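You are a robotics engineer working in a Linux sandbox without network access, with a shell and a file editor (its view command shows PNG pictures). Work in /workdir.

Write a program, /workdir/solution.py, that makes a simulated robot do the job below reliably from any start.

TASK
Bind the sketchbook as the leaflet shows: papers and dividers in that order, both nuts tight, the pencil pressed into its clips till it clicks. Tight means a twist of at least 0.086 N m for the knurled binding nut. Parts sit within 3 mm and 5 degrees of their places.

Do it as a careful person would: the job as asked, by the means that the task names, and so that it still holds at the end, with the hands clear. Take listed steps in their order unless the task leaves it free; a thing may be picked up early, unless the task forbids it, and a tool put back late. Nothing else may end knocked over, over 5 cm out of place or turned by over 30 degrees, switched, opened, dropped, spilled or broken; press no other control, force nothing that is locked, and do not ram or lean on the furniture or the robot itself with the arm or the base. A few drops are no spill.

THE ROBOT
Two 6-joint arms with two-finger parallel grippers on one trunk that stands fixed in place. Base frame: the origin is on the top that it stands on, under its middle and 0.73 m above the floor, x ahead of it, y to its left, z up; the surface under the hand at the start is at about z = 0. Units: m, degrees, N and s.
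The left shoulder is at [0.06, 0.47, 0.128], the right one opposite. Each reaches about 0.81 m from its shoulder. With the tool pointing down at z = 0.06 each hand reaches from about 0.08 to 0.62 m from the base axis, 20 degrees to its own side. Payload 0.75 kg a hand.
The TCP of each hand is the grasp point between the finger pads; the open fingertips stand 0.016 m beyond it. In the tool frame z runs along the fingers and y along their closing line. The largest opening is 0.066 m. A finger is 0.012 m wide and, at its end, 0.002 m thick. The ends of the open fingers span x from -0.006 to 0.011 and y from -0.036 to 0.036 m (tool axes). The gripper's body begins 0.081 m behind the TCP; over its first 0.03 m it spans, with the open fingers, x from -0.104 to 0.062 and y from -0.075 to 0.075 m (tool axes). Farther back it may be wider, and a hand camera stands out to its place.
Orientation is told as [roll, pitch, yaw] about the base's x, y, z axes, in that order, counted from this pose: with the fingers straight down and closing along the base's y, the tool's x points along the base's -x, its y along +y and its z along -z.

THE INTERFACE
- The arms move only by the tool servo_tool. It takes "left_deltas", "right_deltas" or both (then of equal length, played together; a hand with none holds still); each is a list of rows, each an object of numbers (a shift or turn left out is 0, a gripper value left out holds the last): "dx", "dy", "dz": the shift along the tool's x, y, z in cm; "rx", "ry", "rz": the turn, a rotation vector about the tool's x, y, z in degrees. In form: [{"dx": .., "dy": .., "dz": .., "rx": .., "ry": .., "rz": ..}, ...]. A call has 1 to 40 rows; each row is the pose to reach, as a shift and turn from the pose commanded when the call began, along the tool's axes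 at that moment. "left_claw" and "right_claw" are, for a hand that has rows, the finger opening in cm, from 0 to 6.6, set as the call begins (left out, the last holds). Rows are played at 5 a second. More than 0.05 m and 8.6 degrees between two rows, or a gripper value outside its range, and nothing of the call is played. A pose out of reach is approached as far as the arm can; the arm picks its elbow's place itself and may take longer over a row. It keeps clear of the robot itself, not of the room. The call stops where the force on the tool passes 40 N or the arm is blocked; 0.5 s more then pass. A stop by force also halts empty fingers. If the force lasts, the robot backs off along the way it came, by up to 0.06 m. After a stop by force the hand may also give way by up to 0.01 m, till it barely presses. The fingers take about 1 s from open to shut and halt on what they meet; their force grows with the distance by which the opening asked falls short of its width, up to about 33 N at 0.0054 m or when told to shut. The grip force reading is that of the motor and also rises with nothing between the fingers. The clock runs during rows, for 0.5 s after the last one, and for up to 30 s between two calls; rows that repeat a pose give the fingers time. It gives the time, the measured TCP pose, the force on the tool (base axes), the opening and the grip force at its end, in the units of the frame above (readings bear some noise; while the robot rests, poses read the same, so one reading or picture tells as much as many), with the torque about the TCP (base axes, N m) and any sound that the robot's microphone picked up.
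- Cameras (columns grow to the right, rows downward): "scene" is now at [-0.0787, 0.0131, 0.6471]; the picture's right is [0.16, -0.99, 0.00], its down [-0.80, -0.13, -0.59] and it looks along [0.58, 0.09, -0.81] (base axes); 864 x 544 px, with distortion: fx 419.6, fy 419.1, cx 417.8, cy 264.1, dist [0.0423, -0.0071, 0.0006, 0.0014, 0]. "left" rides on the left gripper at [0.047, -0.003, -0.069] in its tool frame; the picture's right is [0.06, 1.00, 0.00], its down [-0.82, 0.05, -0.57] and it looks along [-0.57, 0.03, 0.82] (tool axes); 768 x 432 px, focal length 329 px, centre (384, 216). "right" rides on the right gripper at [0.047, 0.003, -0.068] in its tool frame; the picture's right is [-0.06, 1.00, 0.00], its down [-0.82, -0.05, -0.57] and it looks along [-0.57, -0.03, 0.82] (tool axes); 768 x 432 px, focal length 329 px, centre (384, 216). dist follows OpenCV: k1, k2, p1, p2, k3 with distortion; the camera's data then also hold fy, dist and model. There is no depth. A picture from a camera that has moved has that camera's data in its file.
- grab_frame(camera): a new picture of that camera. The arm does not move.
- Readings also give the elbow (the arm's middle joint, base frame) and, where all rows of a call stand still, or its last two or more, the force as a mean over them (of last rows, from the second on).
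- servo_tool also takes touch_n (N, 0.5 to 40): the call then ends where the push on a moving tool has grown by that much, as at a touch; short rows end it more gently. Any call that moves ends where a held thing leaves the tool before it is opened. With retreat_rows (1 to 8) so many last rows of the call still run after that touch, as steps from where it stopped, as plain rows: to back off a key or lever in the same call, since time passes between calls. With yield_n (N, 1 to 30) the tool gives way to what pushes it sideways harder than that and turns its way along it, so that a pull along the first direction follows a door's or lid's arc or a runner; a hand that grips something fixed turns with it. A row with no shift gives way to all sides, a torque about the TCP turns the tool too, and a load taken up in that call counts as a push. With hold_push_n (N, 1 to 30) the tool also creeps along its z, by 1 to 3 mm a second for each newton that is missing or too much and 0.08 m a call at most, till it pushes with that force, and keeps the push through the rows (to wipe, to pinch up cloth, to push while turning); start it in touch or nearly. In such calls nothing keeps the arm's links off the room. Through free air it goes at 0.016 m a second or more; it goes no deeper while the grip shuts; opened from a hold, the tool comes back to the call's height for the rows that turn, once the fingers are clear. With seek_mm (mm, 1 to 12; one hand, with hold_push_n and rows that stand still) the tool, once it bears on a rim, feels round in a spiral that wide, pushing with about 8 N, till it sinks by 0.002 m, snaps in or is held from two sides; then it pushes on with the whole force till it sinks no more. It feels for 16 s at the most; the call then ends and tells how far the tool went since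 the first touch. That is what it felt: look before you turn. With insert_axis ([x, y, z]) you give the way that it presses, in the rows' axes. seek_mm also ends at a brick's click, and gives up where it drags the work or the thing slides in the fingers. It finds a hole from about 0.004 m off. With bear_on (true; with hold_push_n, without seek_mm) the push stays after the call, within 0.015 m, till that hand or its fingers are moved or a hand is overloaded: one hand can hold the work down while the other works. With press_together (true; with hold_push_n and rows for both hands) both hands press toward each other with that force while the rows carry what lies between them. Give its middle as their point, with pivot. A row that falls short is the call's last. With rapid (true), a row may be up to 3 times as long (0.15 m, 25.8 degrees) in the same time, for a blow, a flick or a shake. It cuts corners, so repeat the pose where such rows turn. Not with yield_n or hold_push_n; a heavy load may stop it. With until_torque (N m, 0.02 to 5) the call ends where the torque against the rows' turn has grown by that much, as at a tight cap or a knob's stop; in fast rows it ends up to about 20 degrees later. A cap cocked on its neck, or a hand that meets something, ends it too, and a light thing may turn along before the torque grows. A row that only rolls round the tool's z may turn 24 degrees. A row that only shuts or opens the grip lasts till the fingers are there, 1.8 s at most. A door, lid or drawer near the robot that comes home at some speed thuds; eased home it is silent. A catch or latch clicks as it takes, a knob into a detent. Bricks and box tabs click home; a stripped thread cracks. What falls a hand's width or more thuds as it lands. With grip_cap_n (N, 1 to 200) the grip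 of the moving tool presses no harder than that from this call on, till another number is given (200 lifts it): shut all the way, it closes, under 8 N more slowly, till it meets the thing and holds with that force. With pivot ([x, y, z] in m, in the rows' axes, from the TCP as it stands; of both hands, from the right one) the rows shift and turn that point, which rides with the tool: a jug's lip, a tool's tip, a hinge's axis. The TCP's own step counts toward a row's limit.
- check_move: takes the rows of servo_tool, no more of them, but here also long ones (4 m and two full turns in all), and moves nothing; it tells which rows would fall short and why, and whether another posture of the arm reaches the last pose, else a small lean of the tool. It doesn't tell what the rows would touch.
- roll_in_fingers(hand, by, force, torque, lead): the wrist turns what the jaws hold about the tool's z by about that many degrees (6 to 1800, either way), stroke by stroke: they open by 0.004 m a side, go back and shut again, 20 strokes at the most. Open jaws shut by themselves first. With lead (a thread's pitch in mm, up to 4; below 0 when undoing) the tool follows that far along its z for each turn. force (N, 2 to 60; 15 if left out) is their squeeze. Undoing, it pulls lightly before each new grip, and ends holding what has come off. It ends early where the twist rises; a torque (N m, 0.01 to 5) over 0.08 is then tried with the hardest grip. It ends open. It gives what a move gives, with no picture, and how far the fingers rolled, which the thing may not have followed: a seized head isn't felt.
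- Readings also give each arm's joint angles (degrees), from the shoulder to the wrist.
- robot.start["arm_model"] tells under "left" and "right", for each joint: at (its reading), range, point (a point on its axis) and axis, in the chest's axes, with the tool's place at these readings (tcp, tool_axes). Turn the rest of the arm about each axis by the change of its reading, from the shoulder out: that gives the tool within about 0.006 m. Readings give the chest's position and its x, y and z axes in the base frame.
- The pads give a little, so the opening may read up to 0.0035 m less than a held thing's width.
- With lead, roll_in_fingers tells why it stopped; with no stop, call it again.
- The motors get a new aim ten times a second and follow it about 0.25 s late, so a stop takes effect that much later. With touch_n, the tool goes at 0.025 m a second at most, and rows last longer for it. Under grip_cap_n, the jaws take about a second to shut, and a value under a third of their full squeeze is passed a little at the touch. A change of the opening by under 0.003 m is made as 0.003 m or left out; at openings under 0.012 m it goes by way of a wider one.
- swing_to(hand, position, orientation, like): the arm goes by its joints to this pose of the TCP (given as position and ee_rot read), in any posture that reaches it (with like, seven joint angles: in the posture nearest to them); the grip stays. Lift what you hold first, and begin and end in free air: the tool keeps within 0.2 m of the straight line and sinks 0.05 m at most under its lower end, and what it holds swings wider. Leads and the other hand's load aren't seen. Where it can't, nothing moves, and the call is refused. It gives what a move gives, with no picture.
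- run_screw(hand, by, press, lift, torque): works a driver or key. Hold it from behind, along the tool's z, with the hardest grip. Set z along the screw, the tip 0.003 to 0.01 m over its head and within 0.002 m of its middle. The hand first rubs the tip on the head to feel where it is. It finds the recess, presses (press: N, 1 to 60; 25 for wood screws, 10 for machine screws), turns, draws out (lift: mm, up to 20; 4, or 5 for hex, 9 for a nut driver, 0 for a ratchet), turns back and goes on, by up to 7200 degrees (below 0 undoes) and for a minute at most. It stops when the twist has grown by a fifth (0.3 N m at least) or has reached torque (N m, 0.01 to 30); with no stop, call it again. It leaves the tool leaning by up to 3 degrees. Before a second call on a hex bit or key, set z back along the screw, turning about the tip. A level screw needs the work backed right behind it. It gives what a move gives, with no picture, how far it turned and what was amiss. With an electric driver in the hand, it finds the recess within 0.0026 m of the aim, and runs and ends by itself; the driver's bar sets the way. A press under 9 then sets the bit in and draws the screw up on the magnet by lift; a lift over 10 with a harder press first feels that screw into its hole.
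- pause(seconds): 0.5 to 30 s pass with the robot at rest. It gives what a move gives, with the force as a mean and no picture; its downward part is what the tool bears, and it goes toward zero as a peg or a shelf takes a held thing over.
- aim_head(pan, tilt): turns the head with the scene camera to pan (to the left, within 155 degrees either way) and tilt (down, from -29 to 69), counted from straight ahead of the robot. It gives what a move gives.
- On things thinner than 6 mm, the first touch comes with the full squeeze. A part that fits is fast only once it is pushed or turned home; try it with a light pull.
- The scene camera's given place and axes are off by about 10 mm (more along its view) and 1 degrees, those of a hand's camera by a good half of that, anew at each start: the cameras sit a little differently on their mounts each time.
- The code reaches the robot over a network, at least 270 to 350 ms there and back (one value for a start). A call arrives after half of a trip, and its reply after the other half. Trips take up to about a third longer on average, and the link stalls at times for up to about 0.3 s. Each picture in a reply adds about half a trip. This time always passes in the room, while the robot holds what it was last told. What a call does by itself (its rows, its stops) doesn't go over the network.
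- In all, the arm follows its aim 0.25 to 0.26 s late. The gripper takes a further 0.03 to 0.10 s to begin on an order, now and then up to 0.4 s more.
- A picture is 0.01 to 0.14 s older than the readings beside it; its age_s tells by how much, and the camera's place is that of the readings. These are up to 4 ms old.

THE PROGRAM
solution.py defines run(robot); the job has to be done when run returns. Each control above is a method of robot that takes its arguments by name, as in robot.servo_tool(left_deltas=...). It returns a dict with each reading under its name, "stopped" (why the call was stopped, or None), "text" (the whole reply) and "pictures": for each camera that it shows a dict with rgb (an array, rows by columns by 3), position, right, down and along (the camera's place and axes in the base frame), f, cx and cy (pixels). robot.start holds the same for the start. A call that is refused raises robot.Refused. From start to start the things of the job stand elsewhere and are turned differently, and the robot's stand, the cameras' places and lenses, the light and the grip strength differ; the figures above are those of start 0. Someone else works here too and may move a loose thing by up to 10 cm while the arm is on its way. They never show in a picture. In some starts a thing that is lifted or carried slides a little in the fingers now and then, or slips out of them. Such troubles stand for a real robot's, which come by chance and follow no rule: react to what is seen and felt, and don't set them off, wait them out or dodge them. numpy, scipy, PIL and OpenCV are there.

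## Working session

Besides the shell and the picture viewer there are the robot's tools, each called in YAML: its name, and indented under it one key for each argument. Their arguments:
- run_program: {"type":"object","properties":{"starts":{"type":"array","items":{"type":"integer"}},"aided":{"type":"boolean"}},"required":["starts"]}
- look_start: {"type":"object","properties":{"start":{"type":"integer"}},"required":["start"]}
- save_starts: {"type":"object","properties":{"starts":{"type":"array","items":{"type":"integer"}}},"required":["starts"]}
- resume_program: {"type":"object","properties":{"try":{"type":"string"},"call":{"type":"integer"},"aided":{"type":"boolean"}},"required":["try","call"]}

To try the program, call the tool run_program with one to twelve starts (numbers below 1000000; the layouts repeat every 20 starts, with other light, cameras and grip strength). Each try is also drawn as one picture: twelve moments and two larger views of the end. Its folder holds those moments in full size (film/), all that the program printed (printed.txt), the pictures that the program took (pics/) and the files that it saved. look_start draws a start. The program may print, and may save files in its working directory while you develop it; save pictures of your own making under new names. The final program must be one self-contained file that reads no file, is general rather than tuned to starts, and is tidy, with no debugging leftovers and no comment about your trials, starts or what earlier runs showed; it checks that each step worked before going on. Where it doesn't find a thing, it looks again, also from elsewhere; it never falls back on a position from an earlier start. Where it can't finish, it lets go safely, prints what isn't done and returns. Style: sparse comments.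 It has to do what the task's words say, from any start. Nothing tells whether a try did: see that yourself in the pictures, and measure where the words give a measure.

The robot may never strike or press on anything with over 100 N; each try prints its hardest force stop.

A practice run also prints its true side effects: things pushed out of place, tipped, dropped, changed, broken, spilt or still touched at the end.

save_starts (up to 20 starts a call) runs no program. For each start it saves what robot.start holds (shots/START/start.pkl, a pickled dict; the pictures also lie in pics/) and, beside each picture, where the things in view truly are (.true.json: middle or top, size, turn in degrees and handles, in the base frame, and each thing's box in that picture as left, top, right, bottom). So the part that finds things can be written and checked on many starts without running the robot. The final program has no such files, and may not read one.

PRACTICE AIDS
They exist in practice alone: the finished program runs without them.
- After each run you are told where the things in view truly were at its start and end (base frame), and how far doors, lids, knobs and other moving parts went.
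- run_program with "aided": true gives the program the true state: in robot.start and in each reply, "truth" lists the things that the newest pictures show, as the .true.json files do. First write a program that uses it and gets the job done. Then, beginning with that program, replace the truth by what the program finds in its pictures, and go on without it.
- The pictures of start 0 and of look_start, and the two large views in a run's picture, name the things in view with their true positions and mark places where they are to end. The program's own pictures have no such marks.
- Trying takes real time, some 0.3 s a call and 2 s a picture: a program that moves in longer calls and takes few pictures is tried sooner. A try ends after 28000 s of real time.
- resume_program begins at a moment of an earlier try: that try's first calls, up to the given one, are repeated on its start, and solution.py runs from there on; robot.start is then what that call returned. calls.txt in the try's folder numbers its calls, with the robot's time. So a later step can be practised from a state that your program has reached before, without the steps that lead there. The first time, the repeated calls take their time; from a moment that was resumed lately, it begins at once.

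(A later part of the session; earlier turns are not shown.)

```bash
cd /workdir && cat src/d_arm.py src/e_job.py
```

```text
JOINTS = [0, 1, 3, 4, 5, 6]
OPEN = 66 * MM
TIP = 16.5 * MM
ARM_STIFFNESS, WRIST_STIFFNESS = np.array([200, 205, 360]), 10
# One finger in the tool frame, with y counted from its pad: both corners of its tip and a point up each edge.
FINGER = np.array([[8.6, 0.4, 17.4], [-1.2, -0.1, 16.0], [15.6, 18.1, -20.0], [-18.3, 4.7, -30.0]]) * MM


def fingers(opening):
    return [(FINGER + [0, opening / 2, 0]) * [1, side, 1] for side in (1, -1)]


def finger_edges(opening):
    rows = []
    for side, (a, b, c, d) in zip((1, -1), fingers(opening)):
        rows += [line(a, b, EZ, 1.5 * MM), line(a, c, EY * side, 1.5 * MM), line(b, d, -EY * side, 2 * MM)]
    return np.vstack(rows)


class Arm:
    """One arm with its camera. It learns the errors of its joints and makes up for their friction."""

    def __init__(self, robot, side):
        self.robot, self.side, self.sign = robot, side, 1 if side == 'left' else -1
        model, chest = robot.start['arm_model'][side], np.array(robot.start['chest position'])
        self.zero = np.radians(model['at'])[JOINTS]
        self.limits = np.radians(model['range'])[JOINTS]
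        self.points = np.array(model['point'])[JOINTS] + chest
        self.axes = unit(np.array(model['axis'])[JOINTS])
        self.home = frame(model['tcp'] + chest, Rotation.from_matrix(np.transpose(model['tool_axes'])).as_matrix())
        self.mount = inv(self.home) @ given_pose(robot.start['pictures'][side])
        self.mount[:3, 3] = np.array([46.8, -2.9 * self.sign, -69]) * MM
        # Six joint offsets, the camera's shift and turn on its mount, and x, y and yaw of a landmark.
        self.errors = np.zeros(15)
        self.doubt = np.diag(np.r_[np.array([1, 0.6, 1, 2.5, 2.5, 2.5]) * DEG, [5 * MM] * 3, [0.6 * DEG] * 3, 0, 0, 0] ** 2)
        self.trim = np.zeros((2, 6))
        self.aim, self.adrift = None, True
        self.source = None
        self.base = np.eye(4)
        self.take(robot.start)

    def chain(self, q):
        T, axes, points = self.base, [], []
        for axis, point, angle in zip(self.axes, self.points, q - self.zero):
            axes.append(T[:3, :3] @ axis)
            points.append(apply(T, point))
            R = rot(axis * angle)
            T = T @ frame(point - R @ point, R)
        return T @ self.home, np.array(axes), np.array(points)

    def fk(self, q):
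        return self.chain(q)[0]

    def ik(self, goal, q):
        for _ in range(40):
            T, axes, points = self.chain(q)
            J = np.vstack([np.cross(axes, T[:3, 3] - points).T, axes.T])
            change = np.linalg.solve(J.T @ J + 1e-6 * np.eye(6), J.T @ gap(T, goal))
            q = q + change * min(1, 0.3 / max(np.abs(change).max(), 1e-9))
            if np.abs(change).max() < 1e-5:
                break
        return q

    @property
    def tool(self):
        return self.fk(self.q + self.errors[:6])

    def camera(self, q):
        return self.fk(q + self.errors[:6]) @ self.mount @ frame(self.errors[6:9], rot(self.errors[9:12]))

    def solve(self, goal):
        """The joint readings at which the tool is truly at goal, or None."""
        q = self.q + self.errors[:6]
        here, there = (np.arctan2(*(T[:3, 3] - self.points[0])[1::-1]) for T in (self.tool, goal))
        q[0] += wrap(there - here) * self.axes[0, 2]
        q[5] += yaw_of(inv(self.fk(q)) @ goal) * np.sign(self.axes[5] @ self.home[:3, 2])
        q = self.ik(goal, q)
        missed = norm(gap(self.fk(q), goal))
        q = q - self.errors[:6]
        q[5] = wrap(q[5])
        inside = np.all((q > self.limits[:, 0] + 2 * DEG) & (q < self.limits[:, 1] - 2 * DEG))
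        return q if inside and missed < 1e-3 else None

    def take(self, reply):
        self.reply = reply
        R = Rotation.from_euler('xyz', reply[self.side + '_ee_rot'], degrees=True).as_matrix() @ DOWN
        pose = self.base @ frame(reply[self.side + '_position'], R)
        self.q = self.ik(pose, np.radians(reply[self.side + '_joint angles'])[JOINTS])
        self.opening = reply[self.side + '_opening']

    def slack(self, q):
        """How far each joint's aim must lead it to move it down or up."""
        points = self.chain(q)[2]
        out = norm((points[4] - points[0])[:2])
        return np.array([[-0.15, -0.1 - 4.9 * out, -0.7, -0.15, -0.2, -0.2],
                         [0.15, 0.3 - 1.1 * out, 0.0, 0.15, 0.2, 0.2]]) * DEG + self.trim

    def swing(self, q):
        """Goes by the joints, after which the commanded pose is known exactly."""
        aim = q + self.slack(q)[0] * [0, 1, 1, 0, 0, 0]
        T = inv(self.base) @ self.fk(aim)
        angles = Rotation.from_matrix(T[:3, :3] @ DOWN).as_euler('xyz', degrees=True)
        self.take(self.robot.swing_to(hand=self.side, position=T[:3, 3].tolist(), orientation=angles.tolist(),
                                      like=np.degrees(np.insert(aim, 2, 0)).tolist()))
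        self.aim, self.adrift = aim, False

    def send(self, steps, **options):
        rows = [dict(zip(('dx', 'dy', 'dz', 'rx', 'ry', 'rz'), np.r_[D[:3, 3] * 100, rotvec(D[:3, :3]) / DEG].tolist()))
                for D in steps]
        self.take(self.robot.servo_tool(**{self.side + '_deltas': rows}, **options))

    def play(self, aims, **options):
        path = [self.aim]
        for aim in aims:
            d, turn = gap(self.fk(path[-1]), self.fk(aim)), aim - path[-1]
            n = max(norm(d[:3]) / (45 * MM), norm(d[3:]) / (8 * DEG)) if turn[:5].any() else abs(turn[5]) / (20 * DEG)
            path += list(np.linspace(path[-1], aim, int(n) + 2)[1:])
        for i in range(1, len(path), 40):
            base = inv(self.fk(self.aim))
            self.send([base @ self.fk(aim) for aim in path[i:i + 40]], **options)
            self.aim = path[i:i + 40][-1]
            if self.reply['stopped']:
                self.aim, self.adrift = self.q, True
                log('STOP', self.reply['stopped'])  #D
                raise Trouble(f'the {self.side} arm was stopped: {self.reply["stopped"]}')

    def move(self, *goals, pace=0.035, **options):
        """Goes through these poses in straight lines."""
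        q, lead, aims = self.q, self.aim - self.q, []
        for goal in goals:
            end = self.solve(goal)
            if end is None:
                raise Trouble(f'the {self.side} arm cannot reach {np.round(goal[:3, 3], 2)}')
            start, origin = q, self.fk(q + self.errors[:6])[:3, 3]
            n = 1 + int(1.4 * max(norm(goal[:3, 3] - origin) / pace, np.abs(end - start).max() / (8 * DEG)))
            for s in np.sin(np.arange(1, n + 1) / n * np.pi / 2) ** 2:
                seed = start + s * (end - start) + self.errors[:6]
                pose = frame(origin + s * (goal[:3, 3] - origin), self.fk(seed)[:3, :3])
                last, q = q, self.ik(pose, seed) - self.errors[:6]
                lead = np.clip(lead + 25 * (q - last), *self.slack(q))
                aims.append(q + lead)
        self.play(aims + aims[-1:] * 3, **options)
        edges, late = self.slack(q), q - self.q
        for side in (0, 1):
            sliding = (lead == edges[side]) & (np.abs(q - start) > DEG) & (np.abs(late) < 0.6 * DEG)
            self.trim[side] += 0.3 * late * sliding

    def steps(self, goal, point):
        """Joint changes that take a point of the tool to its place in goal, and how the first three move it.

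        The wrist moves in jerks, so it is left alone where it is nearly right.
        """
        q = self.q + self.errors[:6]
        T, axes, points = self.chain(q)
        change = self.ik(goal, q) - q
        change[3:] *= np.abs(change[3:]) > np.array([0.6, 0.7, 0.25]) * DEG
        J = np.cross(axes, apply(T, point) - points).T
        change[:3] = np.linalg.solve(J[:, :3], apply(goal, point) - apply(T, point) - J[:, 3:] @ change[3:])
        return change, J[:, :3]

    def nudge(self, change, rows=2):
        """Pushes the joints that are to move past their friction, and leaves the others where it holds them best."""
        lead, (low, high) = self.aim - self.q, self.slack(self.q)
        push = np.where(change > 0, np.clip(lead, high - 0.05 * DEG, high + 0.3 * DEG),
                        np.clip(lead, low - 0.3 * DEG, low + 0.05 * DEG))
        lead = np.where(change == 0, (low + high) / 2, push)
        self.play([self.q + lead + change * min(1, (k + 1) / max(1, rows - 2)) for k in range(rows)])

    def line_up(self, goal, point=np.zeros(3), tolerance=0.4 * MM, hover=(3.5 * MM, 10 * MM), tries=14):
        """Holds a point above its place in goal, so that lowering the shoulder alone takes it there."""
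        for _ in range(tries):
            change, J = self.steps(goal, point)
            above = -change[1] * J[2, 1]
            change[:3] *= np.abs(change[:3]) * np.linalg.norm(J[:2], axis=0) > tolerance
            change[1] = 0 if hover[0] < above < hover[1] else (np.mean(hover) - above) / J[2, 1]
            if not change.any():
                return True
            self.nudge(change)
        return False

    def sink(self, z, point=np.zeros(3)):
        """Lowers a point of the tool to this height by the shoulder alone."""
        rate = self.steps(self.tool, point)[1][2, 1]
        self.nudge(np.eye(6)[1] * (z - apply(self.tool, point)[2]) / rate, 7)

    def land(self, goal, point=np.zeros(3), tolerance=0.8 * MM, short=MM, above=6 * MM):
        """Comes straight down to goal from just above it."""
        self.move(shifted(goal, EZ * above), pace=0.01)
        self.line_up(goal, point, tolerance, (above / 2, above + 4 * MM), 8)
        z = apply(goal, point)[2]
        for _ in range(3):
            if apply(self.tool, point)[2] > z + short:
                self.sink(z, point)

    def bearing(self, push):
        """The aim at which the joints stay and the tool presses down with this force."""
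        T, axes, points = self.chain(self.q)
        torques = np.cross(axes, T[:3, 3] - points) @ (-EZ * push)
        return self.q + self.slack(self.q).mean(0) + np.r_[torques[:3] / ARM_STIFFNESS, 0, 0, 0]

    def press(self, push):
        self.play(list(np.linspace(self.aim, self.bearing(push), 5)[1:]))

    def roll(self, *angles, pace=20 * DEG, push=0):
        """Turns the last joint alone to these angles; gives the torque that it is left with."""
        aims = [self.bearing(push)]
        for angle in angles:
            aims += list(np.linspace(aims[-1], np.r_[aims[0][:5], angle], 2 + int(abs(angle - aims[-1][5]) / pace))[1:])
        self.play(aims)
        return abs(self.aim - self.q)[5] * WRIST_STIFFNESS

    def miss(self, goal, point=np.zeros(3)):
        T = self.tool
        return np.r_[apply(goal, point) - apply(T, point), gap(T, goal)[3:]]

    def grip(self, opening, force=200):
        self.play([self.bearing(0)] * 5, **{self.side + '_claw': opening * 100}, grip_cap_n=force)

    def seize(self, width, force, what):
        """Shuts the fingers on a thing of this width and notes where it can be put back."""
        source = self.tool
        self.grip(0, force)
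        log('  seized', what, self.opening * 1e3, self.reply[self.side + '_grasp_force'])  #D
        check(-3.5 * MM < self.opening - width < 2 * MM, f'the fingers missed the {what}')
        self.source = source

    def release(self, opening):
        self.source = None
        self.grip(min(OPEN, opening))

    def resync(self):
        if self.adrift:
            self.swing(self.q)

    def look(self):
        pic = self.robot.grab_frame(camera=self.side)['pictures'][self.side]
        view = View(pic, self.camera(self.q))
        for finger in fingers(self.opening):
            a, b, c, d = view.pixel(apply(self.tool, finger))
            view.hide(np.array([a, b, a + 8 * (c - a), b + 8 * (d - b)]), flat=True)
        return view

    def update(self, H, miss, noise, gate=np.inf):
        S = H @ self.doubt @ H.T + noise
        if miss @ np.linalg.solve(S, miss) > gate:
            return False
        gain = self.doubt @ H.T @ np.linalg.inv(S)
        self.errors = self.errors + gain @ miss
        self.doubt = self.doubt - gain @ S @ gain.T
        return True

    def find_fingers(self):
        """Learns where the camera sits on the hand from the outline of the open fingers."""
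        pic = self.robot.grab_frame(camera=self.side)['pictures'][self.side]
        view, rows = View(pic, self.mount), finger_edges(OPEN)
        light = cv2.GaussianBlur(view.tone[..., 2], (0, 0), 1.7)
        uv = view.pixel(rows[:, :3])
        normal = unit(view.pixel(rows[:, :3] + 1e-4 * rows[:, 3:6]) - uv)[:, ::-1] * [1, -1]
        normal *= np.sign((normal * (view.pixel(rows[:, :3] + 1e-4 * rows[:, 6:]) - uv)).sum(1))[:, None]
        shifts = np.mgrid[-16:17, -16:17, -20:21:4].reshape(3, -1).T * MM @ self.mount[:3, :3].T
        uv = view.pixel(rows[:, :3] + shifts[:, None])
        contrast = np.clip(sample(light, uv + 4 * normal) - sample(light, uv - 4 * normal), -0.5, 0.5)
        best = shifts[np.argmax(contrast @ (1 + 2 * rows[:, 8]))]
        rows[:, 2] -= TIP
        found = fit(view, lambda eye: rows, frame(best + EZ * TIP), spread(6, 6, 1, 1), (6, 3, 2.5))
        H = np.hstack([np.zeros((6, 6)), camera_effect(view.pose, found.pose), np.zeros((6, 3))])
        noise = np.linalg.inv(found.info + np.eye(6)) + np.diag(spread(0.3, 0.3, 2, 2) ** 2)
        return found.share > 0.6 and self.update(H, gap(found.pose, frame(EZ * TIP)), noise)

    def learn(self, view, found, height, same):
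        """Learns from a thing that lies level at a known height; same if it is the one last seen, unmoved."""
        self.doubt[:6, :6] += np.eye(6) * (0.05 * DEG) ** 2
        if not same:
            self.errors[12:] = [*found.pose[:2, 3], yaw_of(found.pose)]
            self.doubt[12:], self.doubt[:, 12:] = 0, 0
            self.doubt[12:, 12:] = np.diag([0.03, 0.03, 0.2]) ** 2
        _, axes, points = self.chain(self.q + self.errors[:6])
        joints = np.vstack([np.cross(axes, found.pose[:3, 3] - points).T, axes.T])
        H = np.hstack([joints, camera_effect(view.pose, found.pose), -np.eye(6)[:, [0, 1, 5]]])
        noise = np.linalg.inv(found.info + np.eye(6)) + np.diag(spread(0.3, 0.5, 0.3, 0.15) ** 2)
        if not self.update(H, gap(found.pose, flat([*self.errors[12:14], height], self.errors[14])), noise, 40):
            return same and self.learn(view, found, height, False)
        found.pose = self.camera(self.q) @ inv(view.pose) @ found.pose
        view.pose = self.camera(self.q)
        return True


def camera_effect(camera, thing):
    """How a shift and a turn of the camera move the pose at which it sees a thing."""
    R = camera[:3, :3]
    return np.block([[R, np.cross(R.T, thing[:3, 3] - camera[:3, 3]).T], [np.zeros((3, 3)), R]])


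BENCH = flat([0.22, 0.015, 0], -90 * DEG)
CRUISE = 0.085
LEAFLET_SLOPE = np.tan(27 * DEG)
# The front of the gripper's body and of its camera, in the tool frame.
BODY = np.array([[x, y, -81] for x in np.linspace(-104, 62, 5) for y in np.linspace(-75, 75, 5)] + [[64, 0, -57]]) * MM


def grasp(T, flip, along, depth):
    """The tool's pose for a grip across a thing's long edges, with the fingertips depth below its underside."""
    return turned(T, flip) @ hand_down([along, 0, TIP - depth], 0)


class Bench:
    """The two arms, what the scene camera shows, and the book."""

    def __init__(self, robot):
        self.robot = robot
        self.left, self.right = self.arms = [Arm(robot, side) for side in ('left', 'right')]
        self.book = Book()
        self.scene, self.scene_shift, self.leaflet = None, np.zeros(3), None

    def other(self, arm):
        return self.arms[arm is self.left]

    def nearer(self, point):
        return self.arms[int(point[1] < 0)]

    def travel(self, arm, goal, height=CRUISE):
        """Goes up, across and down, once the other arm is out of the way."""
        other = self.other(arm)
        if abs(other.tool[1, 3] - goal[1, 3]) < 0.3 or other.tool[1, 3] * other.sign < 0.2:
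            self.park(other, 0.33 if goal[1, 3] * other.sign < 0.06 else 0.5)
        self.cross(arm, goal, height)

    def cross(self, arm, goal, height=CRUISE):
        way = [raised(T, height) for T in (arm.tool, goal) if T[2, 3] < height - 3 * MM]
        arm.move(*way, goal)

    def park(self, arm, out=0.5):
        self.cross(arm, hand_down([0.3, out * arm.sign, 0.22 if out > 0.4 else 0.15], -(out < 0.4) * arm.sign * 90 * DEG))

    def fits(self, arm, tool, leaflet):
        """Whether the arm reaches this pose with its gripper's body clear of the leaflet and the book."""
        body = apply(tool, BODY)
        return ((body[:, 0] - LEAFLET_SLOPE * body[:, 2]).max() < leaflet
                and not (self.book.covers(body, 25 * MM) & (body[:, 2] < 62 * MM)).any() and arm.solve(tool) is not None)

    def let_go(self):
        """Puts back what a hand still carries and takes both hands up and clear."""
        for arm in self.arms:
            if arm.source is not None and arm.opening > 3 * MM:
                with suppress(Trouble):
                    self.cross(arm, shifted(arm.source, EZ * 10 * MM))
                    arm.move(arm.source, pace=0.005)
            with suppress(Trouble):
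                arm.release(arm.opening + 12 * MM)
        for arm in sorted(self.arms, key=lambda arm: -arm.tool[2, 3]):
            for _ in range(2):
                with suppress(Trouble, self.robot.Refused):
                    arm.move(raised(arm.tool, 0.11), pace=0.015)
                    arm.grip(OPEN)
                    if arm.tool[1, 3] * arm.sign < 0.2:
                        arm.move(shifted(arm.tool, EY * arm.sign * 0.1))
                    arm.resync()
                    break

    def survey(self):
        for arm in self.arms:
            self.park(arm)
        self.robot.aim_head(pan=0, tilt=55)
        pic = self.robot.grab_frame(camera='scene')['pictures']['scene']
        self.scene = View(pic, shifted(given_pose(pic), self.scene_shift))
        white, _, grid = self.scene.plan(self.scene.likeness('white'), np.array([0.5, 0, 0]), (0.12, 0.1), 2 * MM)
        self.leaflet = grid[0, np.argmax(white.mean(0) > 0.4), 0]
        log('leaflet', self.leaflet * 1e3)  #D
        keep('scene', self.scene)  #D

    def spot(self, leaf, z, back=False):
        """Finds a leaf in the scene picture; the back cover differs from the front one by having no label."""
        def allowed(places):
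            blue = sample(cv2.blur(self.scene.likeness('blue'), (3, 3)), self.scene.pixel(places))
            return 1 if leaf.colour != 'blue' or leaf.width < WIDTH else blue if back else 1 - 0.7 * blue
        score, top = find_bar(self.scene, leaf.colour, (LENGTH, leaf.width), np.array([0.3, 0, z + leaf.thick]),
                              (0.24, 0.52), np.arange(-180, 0, 4) * DEG, 2.5 * MM, allowed)
        log('spot', leaf.name, score, top[:3, 3] * 1e3, yaw_of(top) / DEG)  #D
        check(score > 0.25, f'the {leaf.name} is not in sight')
        return shifted(top, -EZ * leaf.thick)

    def spot_book(self):
        face, seat = self.book.face()
        pose = self.spot(face, seat[2, 3], len(self.book.leaves) == 1)
        about = self.book.pose is not None and abs(wrap(yaw_of(pose) - yaw_of(self.book.pose))) > np.pi / 2
        return turned(pose, about) @ inv(seat)

    def free_place(self, wish, size, vacated=lambda pts: False):
        """The place nearest to wish where the table is bare over this size along x and y."""
        res = 2.5 * MM
        table, _, grid = self.scene.plan(self.scene.likeness('table'), wish, (0.2, 0.25), res)
        bare = cv2.morphologyEx(((table > 0.3) | vacated(grid)).astype(np.uint8), cv2.MORPH_CLOSE, np.ones((4, 4)))
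        room = cv2.erode(bare, np.ones((int(size[1] / res), int(size[0] / res))))
        room = cv2.distanceTransform(room, cv2.DIST_L2, 3) * res
        cost = np.linalg.norm((grid - wish) * [1, 1.5, 0], axis=2) + 4 * np.maximum(0, 30 * MM - room) + (room == 0)
        k = np.unravel_index(np.argmin(cost + (grid[..., 0] < wish[0] - 0.06)), cost.shape)
        log('free', grid[k] * 1e3, room[k] * 1e3)  #D
        return grid[k]

    def see_book(self, arm, learn=None, view=None):
        """Updates the book's pose from a hand picture; learn is as for Arm.learn, if the arm is to learn from it."""
        book, view = self.book, view or arm.look()
        face, seat = book.face()
        score, guess = find_leaf(view, face, book.pose @ seat, 0.05, 12)
        ways = [guess, turned(guess)][:1 + (len(book.leaves) == 1)]
        room = spread(10, 1.5, 0.6, 4) if learn is None else spread(10, 10, 4, 4)
        found = max((book.fit(view, T @ inv(seat), room) for T in ways),
                    key=lambda f: sum(book.find_posts(view, f.pose, 3 * MM)[0]))
        keep('book', view, T=found.pose, n=len(book.leaves))  #D
        log('book', score, found.share, gap(book.pose, found.pose) * U6, arm.errors[:6] / DEG)  #D
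        check(score > 0.3 and found.share > 0.4, 'the book is not where it was')
        if learn is not None:
            arm.learn(view, found, 0, learn)
        book.pose = level(found.pose, 0)
        return view

    def visit_book(self, arm):
        """Looks at the book from above, and searches for it if it has been moved."""
        for last in (False, True):
            self.travel(arm, grasp(self.book.pose, arm is self.right, -0.03, -self.book.height - 0.05))
            try:
                return self.see_book(arm)
            except Trouble:
                if last:
                    raise
            self.survey()
            self.book.pose = self.spot_book()

    def see_posts(self, view, between):
        """Updates the book's pose from its posts, so that it is most exact at the top of these."""
        book = self.book
        scores, guess = book.find_posts(view, book.pose)
        found = book.fit_posts(view, guess, spread(10, 0.7, 0.4, 4))
        log('  posts', scores, found.share, gap(book.pose, found.pose) * U6)  #D
        keep('posts', view, T=found.pose, n=len(book.leaves))  #D
        check(max(scores[k] for k in between) > 0.25, 'the posts are not where they were')
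        top, pose = POSTS[between].mean(0) + EZ * POST_TOP, level(found.pose, 0)
        book.pose = shifted(pose, apply(found.pose, top) - apply(pose, top))

    def wake(self):
        for arm in self.arms:
            arm.swing(arm.solve(hand_down([0.3, 0.5 * arm.sign, 0.22], 0)))
            for yaw in (40, -40, 0):
                if arm.find_fingers():
                    break
                arm.move(hand_down([0.3, 0.3 * arm.sign, 0.22], yaw * DEG))

    def place_book(self):
        """Moves the book to where both arms can work on it, with the spine away from the robot."""
        book = self.book
        self.survey()
        book.pose = seen = self.spot_book()
        arm = self.nearer(seen[:3, 3])

        def best_flip(*poses):
            def cost(flip):
                qs = [arm.solve(raised(grasp(T, flip, 0, 0), CRUISE)) for T in poses]
                return np.inf if any(q is None for q in qs) else sum(abs(q[5]) for q in qs) + np.ptp([q[5] for q in qs])
            return min((0, 1), key=cost)
        place = self.free_place(BENCH[:3, 3], (WIDTH, LENGTH + 16 * MM), lambda pts: book.covers(pts, 8 * MM))
        self.travel(arm, grasp(seen, best_flip(seen), -0.02, -0.075))
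        self.see_book(arm, False)
        flip = best_flip(book.pose, frame(place, BENCH[:3, :3]))
        for along, height in ((-0.02, 0.06), (0, 0.015)):
            self.cross(arm, grasp(book.pose, flip, along, -height), 0 if height < 0.05 else 0.07)
            self.see_book(arm, True)
        place = frame(place + np.clip(book.pose[:3, 3] - seen[:3, 3], -0.03, 0.03), BENCH[:3, :3])
        start, end = (grasp(T, flip, 0, 0) for T in (book.pose, place))
        arm.land(shifted(start, -EZ * 0.5 * MM))
        arm.seize(WIDTH, 20, 'back cover')
        arm.move(shifted(start, EZ * 0.04), shifted(end, EZ * 0.04), shifted(end, EZ * 6 * MM), pace=0.02)
        arm.move(shifted(end, -EZ * MM), pace=0.005)
        arm.release(OPEN)
        book.pose = place
        arm.move(raised(end, CRUISE))

    def calibrate(self, arm):
        for k, (along, yaw, height) in enumerate([(-0.05, 0, 0.1), (-0.02, 35, 0.065), (-0.02, -35, 0.065), (0, 0, 0.065)]):
            goal = self.book.pose @ flat([0, 0, 0], yaw * DEG) @ grasp(np.eye(4), arm is self.right, along, -height)
            if arm.solve(goal) is not None:
                self.travel(arm, goal, 0.07)
                self.see_book(arm, k > 0)

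    def set_up(self):
        """Places the book and brings both arms and the scene camera to agree on where it is."""
        self.place_book()
        self.calibrate(self.right)
        seen = self.book.pose
        self.calibrate(self.left)
        change = gap(seen, self.book.pose)
        log('arms differ', change * U6)  #D
        check(norm(change[:3]) < 0.04 and abs(change[5]) < 7 * DEG, 'the book was moved')
        self.right.base = self.book.pose @ inv(seen) @ self.right.base
        self.survey()
        shift = self.book.pose[:3, 3] - self.spot_book()[:3, 3]
        log('scene shift', shift * 1e3)  #D
        check(norm(shift) < 0.06, 'the book was moved')
        self.scene_shift = self.scene_shift + shift
        self.scene.pose = shifted(self.scene.pose, shift)
        self.leaflet += shift[0]
```

```bash
cd /workdir && cat src/f_leaves.py src/h_pencil.py src/z_main.py dev/dbg.py dev/res.py dev/build.sh dev/x6.py
```

```text
class Stacking:
    """Takes one leaf and threads it onto the posts."""

    def __init__(self, bench, leaf):
        self.bench, self.book, self.leaf = bench, bench.book, leaf
        self.arm, self.held = None, None

    def __call__(self, again):
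        bench, leaf = self.bench, self.leaf
        if again:
            if self.held is not None and self.lies_right():
                return
            bench.survey()
        leaf.pose, self.held = bench.spot(leaf, RISER), None
        self.arm = bench.nearer(leaf.pose[:3, 3])
        self.pick()
        self.thread()
        check(self.lies_right(), f'the {leaf.name} does not lie flat on the stack')

    def see(self, view, floors):
        """Updates the pose of the leaf, which lies at about one of these heights."""
        leaf = self.leaf
        score, guess = max((find_leaf(view, leaf, level(leaf.pose, z), 0.045, 9) for z in floors), key=lambda match: match[0])
        found = fit_leaf(view, leaf, guess, spread(10, 8, 5, 4))
        flat_one = fit_leaf(view, leaf, level(found.pose, min(floors, key=lambda z: abs(z - found.pose[2, 3]))), spread(10, 1.5, 1, 4))
        lies_level = flat_one.hits > 0.85 * found.hits and tilt_of(found.pose) < 4 * DEG
        pose = level(flat_one.pose, min(floors, key=lambda z: abs(z - flat_one.pose[2, 3]))) if lies_level else found.pose
        sides = [stands_out(view, apply(T, leaf.holes + EZ * leaf.thick), HOLE_RADIUS) for T in (pose, turned(pose))]
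        log(leaf.name, score, found.share, flat_one.share, lies_level, sides, gap(leaf.pose, found.pose) * U6, pose[2, 3] * 1e3)  #D
        keep('pick', view, T=pose, leaf=leaf.name)  #D
        check(score > 0.35 and max(found.share, flat_one.share) > 0.4, f'the {leaf.name} is not where it was')
        leaf.pose = turned(pose, leaf.width == WIDTH and sides[1] > 1.5 * sides[0] + 0.05)

    def pick(self):
        arm, leaf, flip = self.arm, self.leaf, self.arm is self.bench.right
        if leaf.width < WIDTH and yaw_of(leaf.pose) > -90 * DEG:
            leaf.pose = turned(leaf.pose)
        floors, heights = (RISER, 0, BOARD), [0.06, 0.018]
        for _ in range(4):
            height, before = heights[0], leaf.pose
            goal = shifted(grasp(leaf.pose, flip, -0.022, 2 * MM), EZ * height)
            self.bench.travel(arm, goal, CRUISE * (height > 0.03))
            self.see(arm.look(), floors)
            change = gap(before, leaf.pose)
            if abs(change[5]) > 20 * DEG or (height < 0.03 and norm(change[:3]) > 12 * MM):
                heights = [0.06, 0.018]
            elif len(heights) == 1:
                break
            else:
                heights = heights[1:]
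        else:
            raise Trouble(f'the {leaf.name} does not lie still')
        goal = grasp(leaf.pose, flip, -0.022, 2 * MM if leaf.pose[2, 3] > BOARD + 3 * MM else 0.5 * MM)
        arm.grip(min(OPEN, leaf.width + 14 * MM))
        arm.land(goal, short=0.5 * MM)
        log('at', arm.miss(goal) * U6)  #D
        self.held = inv(arm.tool) @ leaf.pose
        arm.seize(leaf.width, leaf.squeeze, leaf.name)

    def see_held(self):
        arm, leaf, view = self.arm, self.leaf, self.arm.look()
        found = fit_leaf(view, leaf, arm.tool @ self.held, spread(3, 3, 3, 3))
        log('  held', found.share, gap(self.held, inv(arm.tool) @ found.pose) * U6)  #D
        keep('held', view, T=found.pose, leaf=leaf.name)  #D
        check(abs(arm.opening - leaf.width) < 4 * MM and found.share > 0.35, f'the {leaf.name} is not in the fingers')
        view.hide(apply(found.pose, leaf.corners()))
        self.held = inv(arm.tool) @ found.pose
        return view

    def over(self, z, aside=0.0):
        """The tool's pose that has the leaf's underside this far over the tops of the posts."""
        return self.book.pose @ frame([0, POSTS[0, 1] - self.leaf.holes[0, 1] - aside, POST_TOP + z]) @ inv(self.held)

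    def holes(self):
        return apply(inv(self.book.pose) @ self.arm.tool @ self.held, self.leaf.holes) - POSTS - EZ * POST_TOP

    def thread(self):
        arm, leaf, book = self.arm, self.leaf, self.book
        aside = 31 * MM if leaf.width == WIDTH else 19 * MM
        self.bench.travel(arm, self.over(12 * MM, aside), 0.07)
        for _ in range(7):
            arm.move(self.over(8 * MM, aside), pace=0.01)
            self.bench.see_posts(self.see_held(), [0, 1])
            middle = apply(self.held, leaf.holes.mean(0))
            arm.move(self.over(7 * MM), pace=0.01)
            arm.line_up(self.over(-0.5 * MM), middle)
            log('  lined', self.holes().ravel() * 1e3)  #D
            for _ in range(2):
                arm.sink(apply(self.over(-4 * MM), middle)[2], middle)
                if not -2.5 * MM < self.holes()[:, 2].mean() < -0.7 * MM:
                    break
            self.see_held()
            log('  seen', self.holes().ravel() * 1e3)  #D
            if self.holes()[:, 2].max() < -1.8 * MM:
                break
            arm.move(shifted(arm.tool, EZ * 12 * MM), pace=0.01)
        else:
            raise Trouble(f'the {leaf.name} does not go onto the posts')
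        tips = -apply(inv(self.held), EZ * TIP)[2]
        arm.move(self.over(book.height + max(tips, 0) + 1.5 * MM - POST_TOP), pace=0.004)
        log('  lowered', self.holes().ravel() * 1e3)  #D
        arm.release(leaf.width + 10 * MM)
        arm.move(raised(shifted(arm.tool, EZ * 0.03), 0.07), pace=0.015)
        arm.grip(OPEN)
        book.pose = level(book.pose, 0)

    def lies_right(self):
        """Looks whether the leaf lies on the stack with both posts through it; if so it becomes part of the book."""
        arm, leaf, book = self.arm, self.leaf, self.book
        self.bench.travel(arm, grasp(book.pose, arm is self.bench.right, -0.03, -max(0.07, book.height + 0.05)))
        view = arm.look()
        scores, pose = book.find_posts(view, book.pose)
        seat = pose @ book.seat(leaf)
        found = fit_leaf(view, leaf, seat, spread(3, 1.5, 3, 3))
        miss = apply(found.pose, leaf.holes) - apply(seat, leaf.holes)
        colour = sample(view.likeness(leaf.colour), view.pixel(apply(seat, leaf.holes + EZ * leaf.thick) * [[0.85], [0.85]]
                                                               + apply(seat, leaf.holes[::-1] + EZ * leaf.thick) * 0.15))
        log('  lies', scores, found.share, colour, miss.ravel() * 1e3, gap(book.pose, pose) * U6)  #D
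        keep('lies', view, T=found.pose, leaf=leaf.name)  #D
        right = found.share > 0.45 and colour.max() > 0.3 and np.abs(miss[:, :2]).max() < 3.5 * MM and miss[:, 2].max() < 4 * MM
        if right:
            book.leaves.append(leaf)
        return right


class Clipping:
    """Lays the pencil on its clips, tip toward the tabs, and presses it in."""

    def __init__(self, bench):
        self.bench, self.book = bench, bench.book
        self.arm, self.held = bench.left, None

    def __call__(self, again):
        lies = self.see_on_book() if self.held is not None else None
        if lies is None:
            self.bench.visit_book(self.arm)
        for _ in range(4):
            if lies is not None and np.all(np.abs(lies[:3, 3] - CLIPPED)[:2] < 1.8 * MM) and abs(yaw_of(lies)) < 3 * DEG:
                mark(self.bench, 'laid')  #D
                return self.press(lies)
            self.pick(self.find() if lies is None else self.book.pose @ lies)
            self.lay()
            lies = self.see_on_book()
        raise Trouble('the pencil does not lie on its clips')

    def look_across(self, pencil):
        """A picture in which the pencil runs from side to side, so that both its ends show."""
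        bench, arm = self.bench, self.arm
        ways = [hand_down([*pencil[:2, 3], 0.105], yaw_of(pencil) + k * 90 * DEG) @ frame(EX * 0.01) for k in (1, -1)]
        ways = [T for T in ways if bench.fits(arm, T, bench.leaflet)]
        check(ways, 'the pencil is out of reach')
        bench.travel(arm, min(ways, key=lambda T: abs(arm.solve(T)[5])))
        return arm.look()

    def find(self):
        bench = self.bench
        bench.survey()
        score, pencil = find_pencil(bench.scene, np.array([0.3, 0, 0.025]), (0.24, 0.52), np.arange(-90, 90, 2) * DEG, 2 * MM)
        log('pencil', score, pencil[:3, 3] * 1e3, yaw_of(pencil) / DEG)  #D
        check(score > 0.3, 'the pencil is not in sight')
        self.arm = bench.nearer(pencil[:3, 3])
        view, yaws = self.look_across(pencil), yaw_of(pencil) + np.arange(-8, 8.5) * DEG
        score, guess = max((find_pencil(view, np.r_[pencil[:2, 3], z * MM], (0.04, 0.04), yaws) for z in (4, 13, 22, 29, 42)),
                           key=lambda match: match[0])
        found = fit_pencil(view, guess, spread(8, 10, 2, 3))
        log('  pencil', score, found.share, guess[2, 3] * 1e3, found.pose[:3, 3] * 1e3, rotvec(found.pose[:3, :3]) / DEG)  #D
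        keep('pencil', view, T=found.pose, shape='pencil_outline')  #D
        check(score > 0.3 and found.share > 0.4, 'the pencil is not where it was')
        return level(found.pose, max(found.pose[2, 3], PENCIL_RADIUS))

    def pick(self, pencil):
        arm = self.arm

        def grip_pose():
            below = min(4.5 * MM, pencil[2, 3] - 0.5 * MM)
            return hand_down(pencil[:3, 3] + EZ * (TIP - below), yaw_of(turned(pencil, arm.sign < 0)))
        self.bench.travel(arm, shifted(grip_pose(), EZ * 0.028))
        view = arm.look()
        found = fit_pencil(view, pencil, spread(3, 0.5, 0.5, 3))
        log('  along', found.share, gap(pencil, found.pose) * U6)  #D
        keep('pencil', view, T=found.pose, shape='pencil_outline')  #D
        check(found.share > 0.5, 'the pencil is not where it was')
        pencil = level(found.pose, pencil[2, 3])
        arm.grip(20 * MM)
        arm.land(grip_pose(), short=0.5 * MM)
        log('  at', arm.miss(grip_pose()) * U6)  #D
        self.held = inv(arm.tool) @ pencil
        self.held[1, 3] = 0
        arm.seize(2 * PENCIL_RADIUS, 200, 'pencil')

    def over(self, z):
        return self.book.pose @ frame(CLIPPED + EZ * z) @ inv(self.held)

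    def lay(self):
        arm = self.arm
        self.bench.travel(arm, self.over(25 * MM), 0.08)
        view = arm.look()
        found = fit_pencil(view, arm.tool @ self.held, spread(1, 1.5, 2, 2))
        log('  held', found.share, gap(self.held, inv(arm.tool) @ found.pose) * U6)  #D
        keep('pencil held', view, T=found.pose, shape='pencil_outline')  #D
        check(arm.opening > 4 * MM and found.share > 0.4, 'the pencil is not in the fingers')
        view.hide(apply(found.pose, PENCIL_BOX))
        self.bench.see_book(arm, view=view)
        goal = self.over(5 * MM)
        arm.land(goal, self.held[:3, 3], 0.5 * MM, 0.5 * MM, 8 * MM)
        log('  laid', arm.miss(goal) * U6, arm.reply['text'][-200:])  #D
        keep('laid', arm.look(), T=arm.tool @ self.held, shape='pencil_outline')  #D
        mark(self.bench, 'down')  #D
        arm.release(18 * MM)
        arm.move(raised(arm.tool, 0.085), pace=0.012)
        arm.grip(OPEN)

    def see_on_book(self):
        """The pencil's pose in the book's frame if it lies about along its clips; else None."""
        view = self.look_across(self.book.pose @ frame(CLIPPED))
        self.bench.see_book(self.arm, view=view)
        wish = self.book.pose @ frame(CLIPPED + EZ * 3 * MM)
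        score, guess = find_pencil(view, wish[:3, 3], (0.025, 0.025), yaw_of(wish) + np.arange(-10, 10.5) * DEG)
        found = fit_pencil(view, guess, spread(3, 4, 3, 2))
        pose = inv(self.book.pose) @ found.pose
        log('  on book', score, found.share, pose[:3, 3] * 1e3, rotvec(pose[:3, :3]) / DEG)  #D
        keep('on book', view, T=found.pose, shape='pencil_outline')  #D
        return level(pose, pose[2, 3]) if score > 0.3 and found.share > 0.4 else None

    def press(self, lies):
        arm = self.arm
        top = apply(self.book.pose, [0, CLIPPED[1], lies[2, 3] + PENCIL_RADIUS])
        tips = np.array([3.5 * MM, 0, TIP])
        hand = frame([0, 0, 0], arm.tool[:3, :3])
        goal = shifted(hand, top - apply(hand, tips))
        arm.grip(0, 5)
        arm.land(goal, tips, 0.5 * MM)
        for push in (6, 12, 18, 24, 30):
            arm.press(push)
            log('  press', push, arm.miss(goal, tips) * U6, arm.reply[arm.side + '_force'], arm.reply['text'][-150:], list(arm.reply)[-6:])  #D
        keep('pressed', arm.look())  #D
        arm.move(shifted(arm.tool, EZ * 0.03), pace=0.01)
        arm.grip(OPEN)
        self.see_on_book()


def steps(bench):
    leaves = [Leaf('white block', 'white', 8 * MM, 20), Leaf('red divider', 'red', 2 * MM, 8, tab=True),
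              Leaf('brown block', 'brown', 8 * MM, 20), Leaf('yellow divider', 'yellow', 2 * MM, 8, tab=True),
              Leaf('black block', 'black', 8 * MM, 20), Leaf('front cover', 'blue', 4 * MM, 20),
              Leaf('spine strip', 'walnut', 4 * MM, 20, 16 * MM)]
    sides = list(enumerate(('left', 'right')))
    return ([('laying out the back cover', lambda again: bench.set_up())]
            + [(f'stacking the {leaf.name}', Stacking(bench, leaf)) for leaf in leaves]
            + [(f'fitting the {side} nut', NutFitting(bench, post)) for post, side in sides]
            + [(f'tightening the {side} nut', Tightening(bench, post)) for post, side in sides]
            + [('clipping the pencil in', Clipping(bench))])


def work(bench, todo):
    """Does the steps in order, each in up to five attempts; gives those that are left undone."""
    for k, (name, step) in enumerate(todo):
        for attempt in range(5):
            try:
                step(attempt > 0)
                mark(bench, name)  #D
                break
            except (Trouble, bench.robot.Refused) as trouble:
                print(f'{name}: {trouble}')
                bench.let_go()
        else:
            return todo[k:]
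    return []


def run(robot):
    bench = Bench(robot)
    bench.wake()
    undone = work(bench, steps(bench))
    for arm in bench.arms:
        with suppress(Trouble, robot.Refused):
            bench.park(arm)
    print('not done: ' + ', '.join(name for name, _ in undone) if undone else 'the sketchbook is bound')


import pickle
U6=np.r_[[1e3]*3,[1/DEG]*3]
np.set_printoptions(precision=2, suppress=True, linewidth=220)
SAVE=[]; LOG=[]; CLOCK=[None]
def keep(tag,view,**k):
    SAVE.append(dict(tag=tag,png=cv2.imencode('.jpg',view.rgb.astype(np.uint8),[cv2.IMWRITE_JPEG_QUALITY,95,cv2.IMWRITE_JPEG_SAMPLING_FACTOR,cv2.IMWRITE_JPEG_SAMPLING_FACTOR_444])[1],pose=view.pose,free=cv2.imencode('.png',view.free.astype(np.uint8))[1],f=view.focal,c=view.centre,dist=view.dist,**k))
def fmt(x):
    if isinstance(x,(float,np.floating)): return '%.2f'%x
    if isinstance(x,(list,tuple)) and len(x) and isinstance(x[0],(float,np.floating)): x=np.array(x)
    if isinstance(x,np.ndarray): return '['+' '.join('%.2f'%v if abs(v)<10 else '%.1f'%v for v in x.ravel())+']'
    return str(x)
def log(*a):
    t=max(a.reply['time_s'] for a in CLOCK[0].arms) if CLOCK[0] else 0
    LOG.append('%4.0f #%d '%(t,len(SAVE))+' '.join(fmt(x) for x in a))
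_run=run; _init=Bench.__init__; _print=print
def print(*a): log('PRINT',*a); _print(*a)
def init(self,robot): _init(self,robot); CLOCK[0]=self
Bench.__init__=init
TRACE=[]; _play=Arm.play
def play(self,aims,**k):
    a0,q0=self.aim.copy(),self.q.copy()
    try: return _play(self,aims,**k)
    finally: TRACE.append(dict(side=self.side,t=self.reply['time_s'],a0=a0,q0=q0,aims=np.array(aims),q=self.q.copy(),slack=self.slack(self.q),opt=list(k),tool=self.tool,F=self.reply[self.side+'_force']))
Arm.play=play
CALLS=[0]; TRUTH={}; MARKS={}; RESUME=None
class Proxy:
    def __init__(s,r): s._r=r
    def __getattr__(s,n):
        f=getattr(s._r,n)
        if n in('start','Refused') or not callable(f): return f
        def call(**k):
            CALLS[0]+=1; r=f(**k)
            for t in r.get('truth',None) or []: TRUTH[t['name']+(str(np.round(t['centre'],2)) if 'nut' in t['name'] else '')]=t
            return r
        return call
def dump(o):
    if isinstance(o,(Bench,Arm,Book,Leaf)):
        if id(o) in DUMPED: return {'@ref':id(o)}
        DUMPED.add(id(o)); return {'@':type(o).__name__,'@id':id(o),'d':{k:dump(v) for k,v in o.__dict__.items() if k!='robot'}}
    if isinstance(o,View): return {'@view':dict(png=cv2.imencode('.png',o.rgb.astype(np.uint8))[1].tobytes(),pose=o.pose,f=o.focal,c=o.centre,dist=o.dist)}
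    if isinstance(o,list): return [dump(x) for x in o]
    if isinstance(o,dict): return {k:dump(v) for k,v in o.items() if k!='pictures'}
    return o
def load(o,robot,seen):
    if isinstance(o,dict) and '@view' in o:
        d=o['@view']; return View(dict(rgb=cv2.imdecode(np.frombuffer(d['png'],np.uint8),-1),f=d['f'][0],fy=d['f'][1],cx=d['c'][0]+.5,cy=d['c'][1]+.5,dist=d['dist']),d['pose'])
    if isinstance(o,dict) and '@ref' in o: return seen[o['@ref']]
    if isinstance(o,dict) and '@' in o:
        x=seen[o['@id']]=object.__new__(globals()[o['@']]); x.robot=robot
        for k,v in o['d'].items(): setattr(x,k,load(v,robot,seen))
        return x
    if isinstance(o,list): return [load(x,robot,seen) for x in o]
    if isinstance(o,dict): return {k:load(v,robot,seen) for k,v in o.items()}
    return o
DUMPED=set()
def mark(job,name):
    DUMPED.clear(); MARKS[name]=dict(call=CALLS[0],state=dump(job),truth=dict(TRUTH)); log('MARK',name,'call',CALLS[0])
def run(robot):
    robot=Proxy(robot)
    try:
        if RESUME:
            import base64; m=pickle.loads(base64.b64decode(RESUME)); CALLS[0]=m['call']; TRUTH.update(m['truth'])
            job=CLOCK[0]=load(m['state'],robot,{})
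            for a in job.arms: a.take(robot.start)
            resumed(job)
        else: _run(robot)
    except BaseException:
        import traceback; LOG.append(traceback.format_exc()); raise
    finally:
        pickle.dump(MARKS,open('marks.pkl','wb')); pickle.dump(TRACE,open('trace.pkl','wb')); pickle.dump(SAVE,open('views.pkl','wb')); open('log.txt','w').write('\n'.join(LOG)+'\n')
import pickle,sys,glob,base64,os
run=glob.glob('/workdir/runs/'+sys.argv[1]+'*')[0]; m=pickle.load(open(run+'/marks.pkl','rb'))[sys.argv[2]]
os.system('sh /workdir/dev/build.sh '+sys.argv[3])
open('/workdir/solution.py','a').write('\nRESUME=%r\n'%base64.b64encode(pickle.dumps(m)))
print(os.path.basename(run),'call',m['call'])
cd /workdir; cat src/*.py dev/dbg.py $1 > solution.py; python -c "import ast;ast.parse(open('solution.py').read())"
def steps(bench,_s=steps):
    s=_s(bench); return s[:1]+s[8:10]
def work(bench,todo):
    for k,(name,step) in enumerate(todo):
        for attempt in range(3):
            try: step(attempt>0); mark(bench,name); break
            except (Trouble,bench.robot.Refused) as t: print(f'{name}: {t}'); bench.let_go()
        else: return todo[k:]
    return []
```

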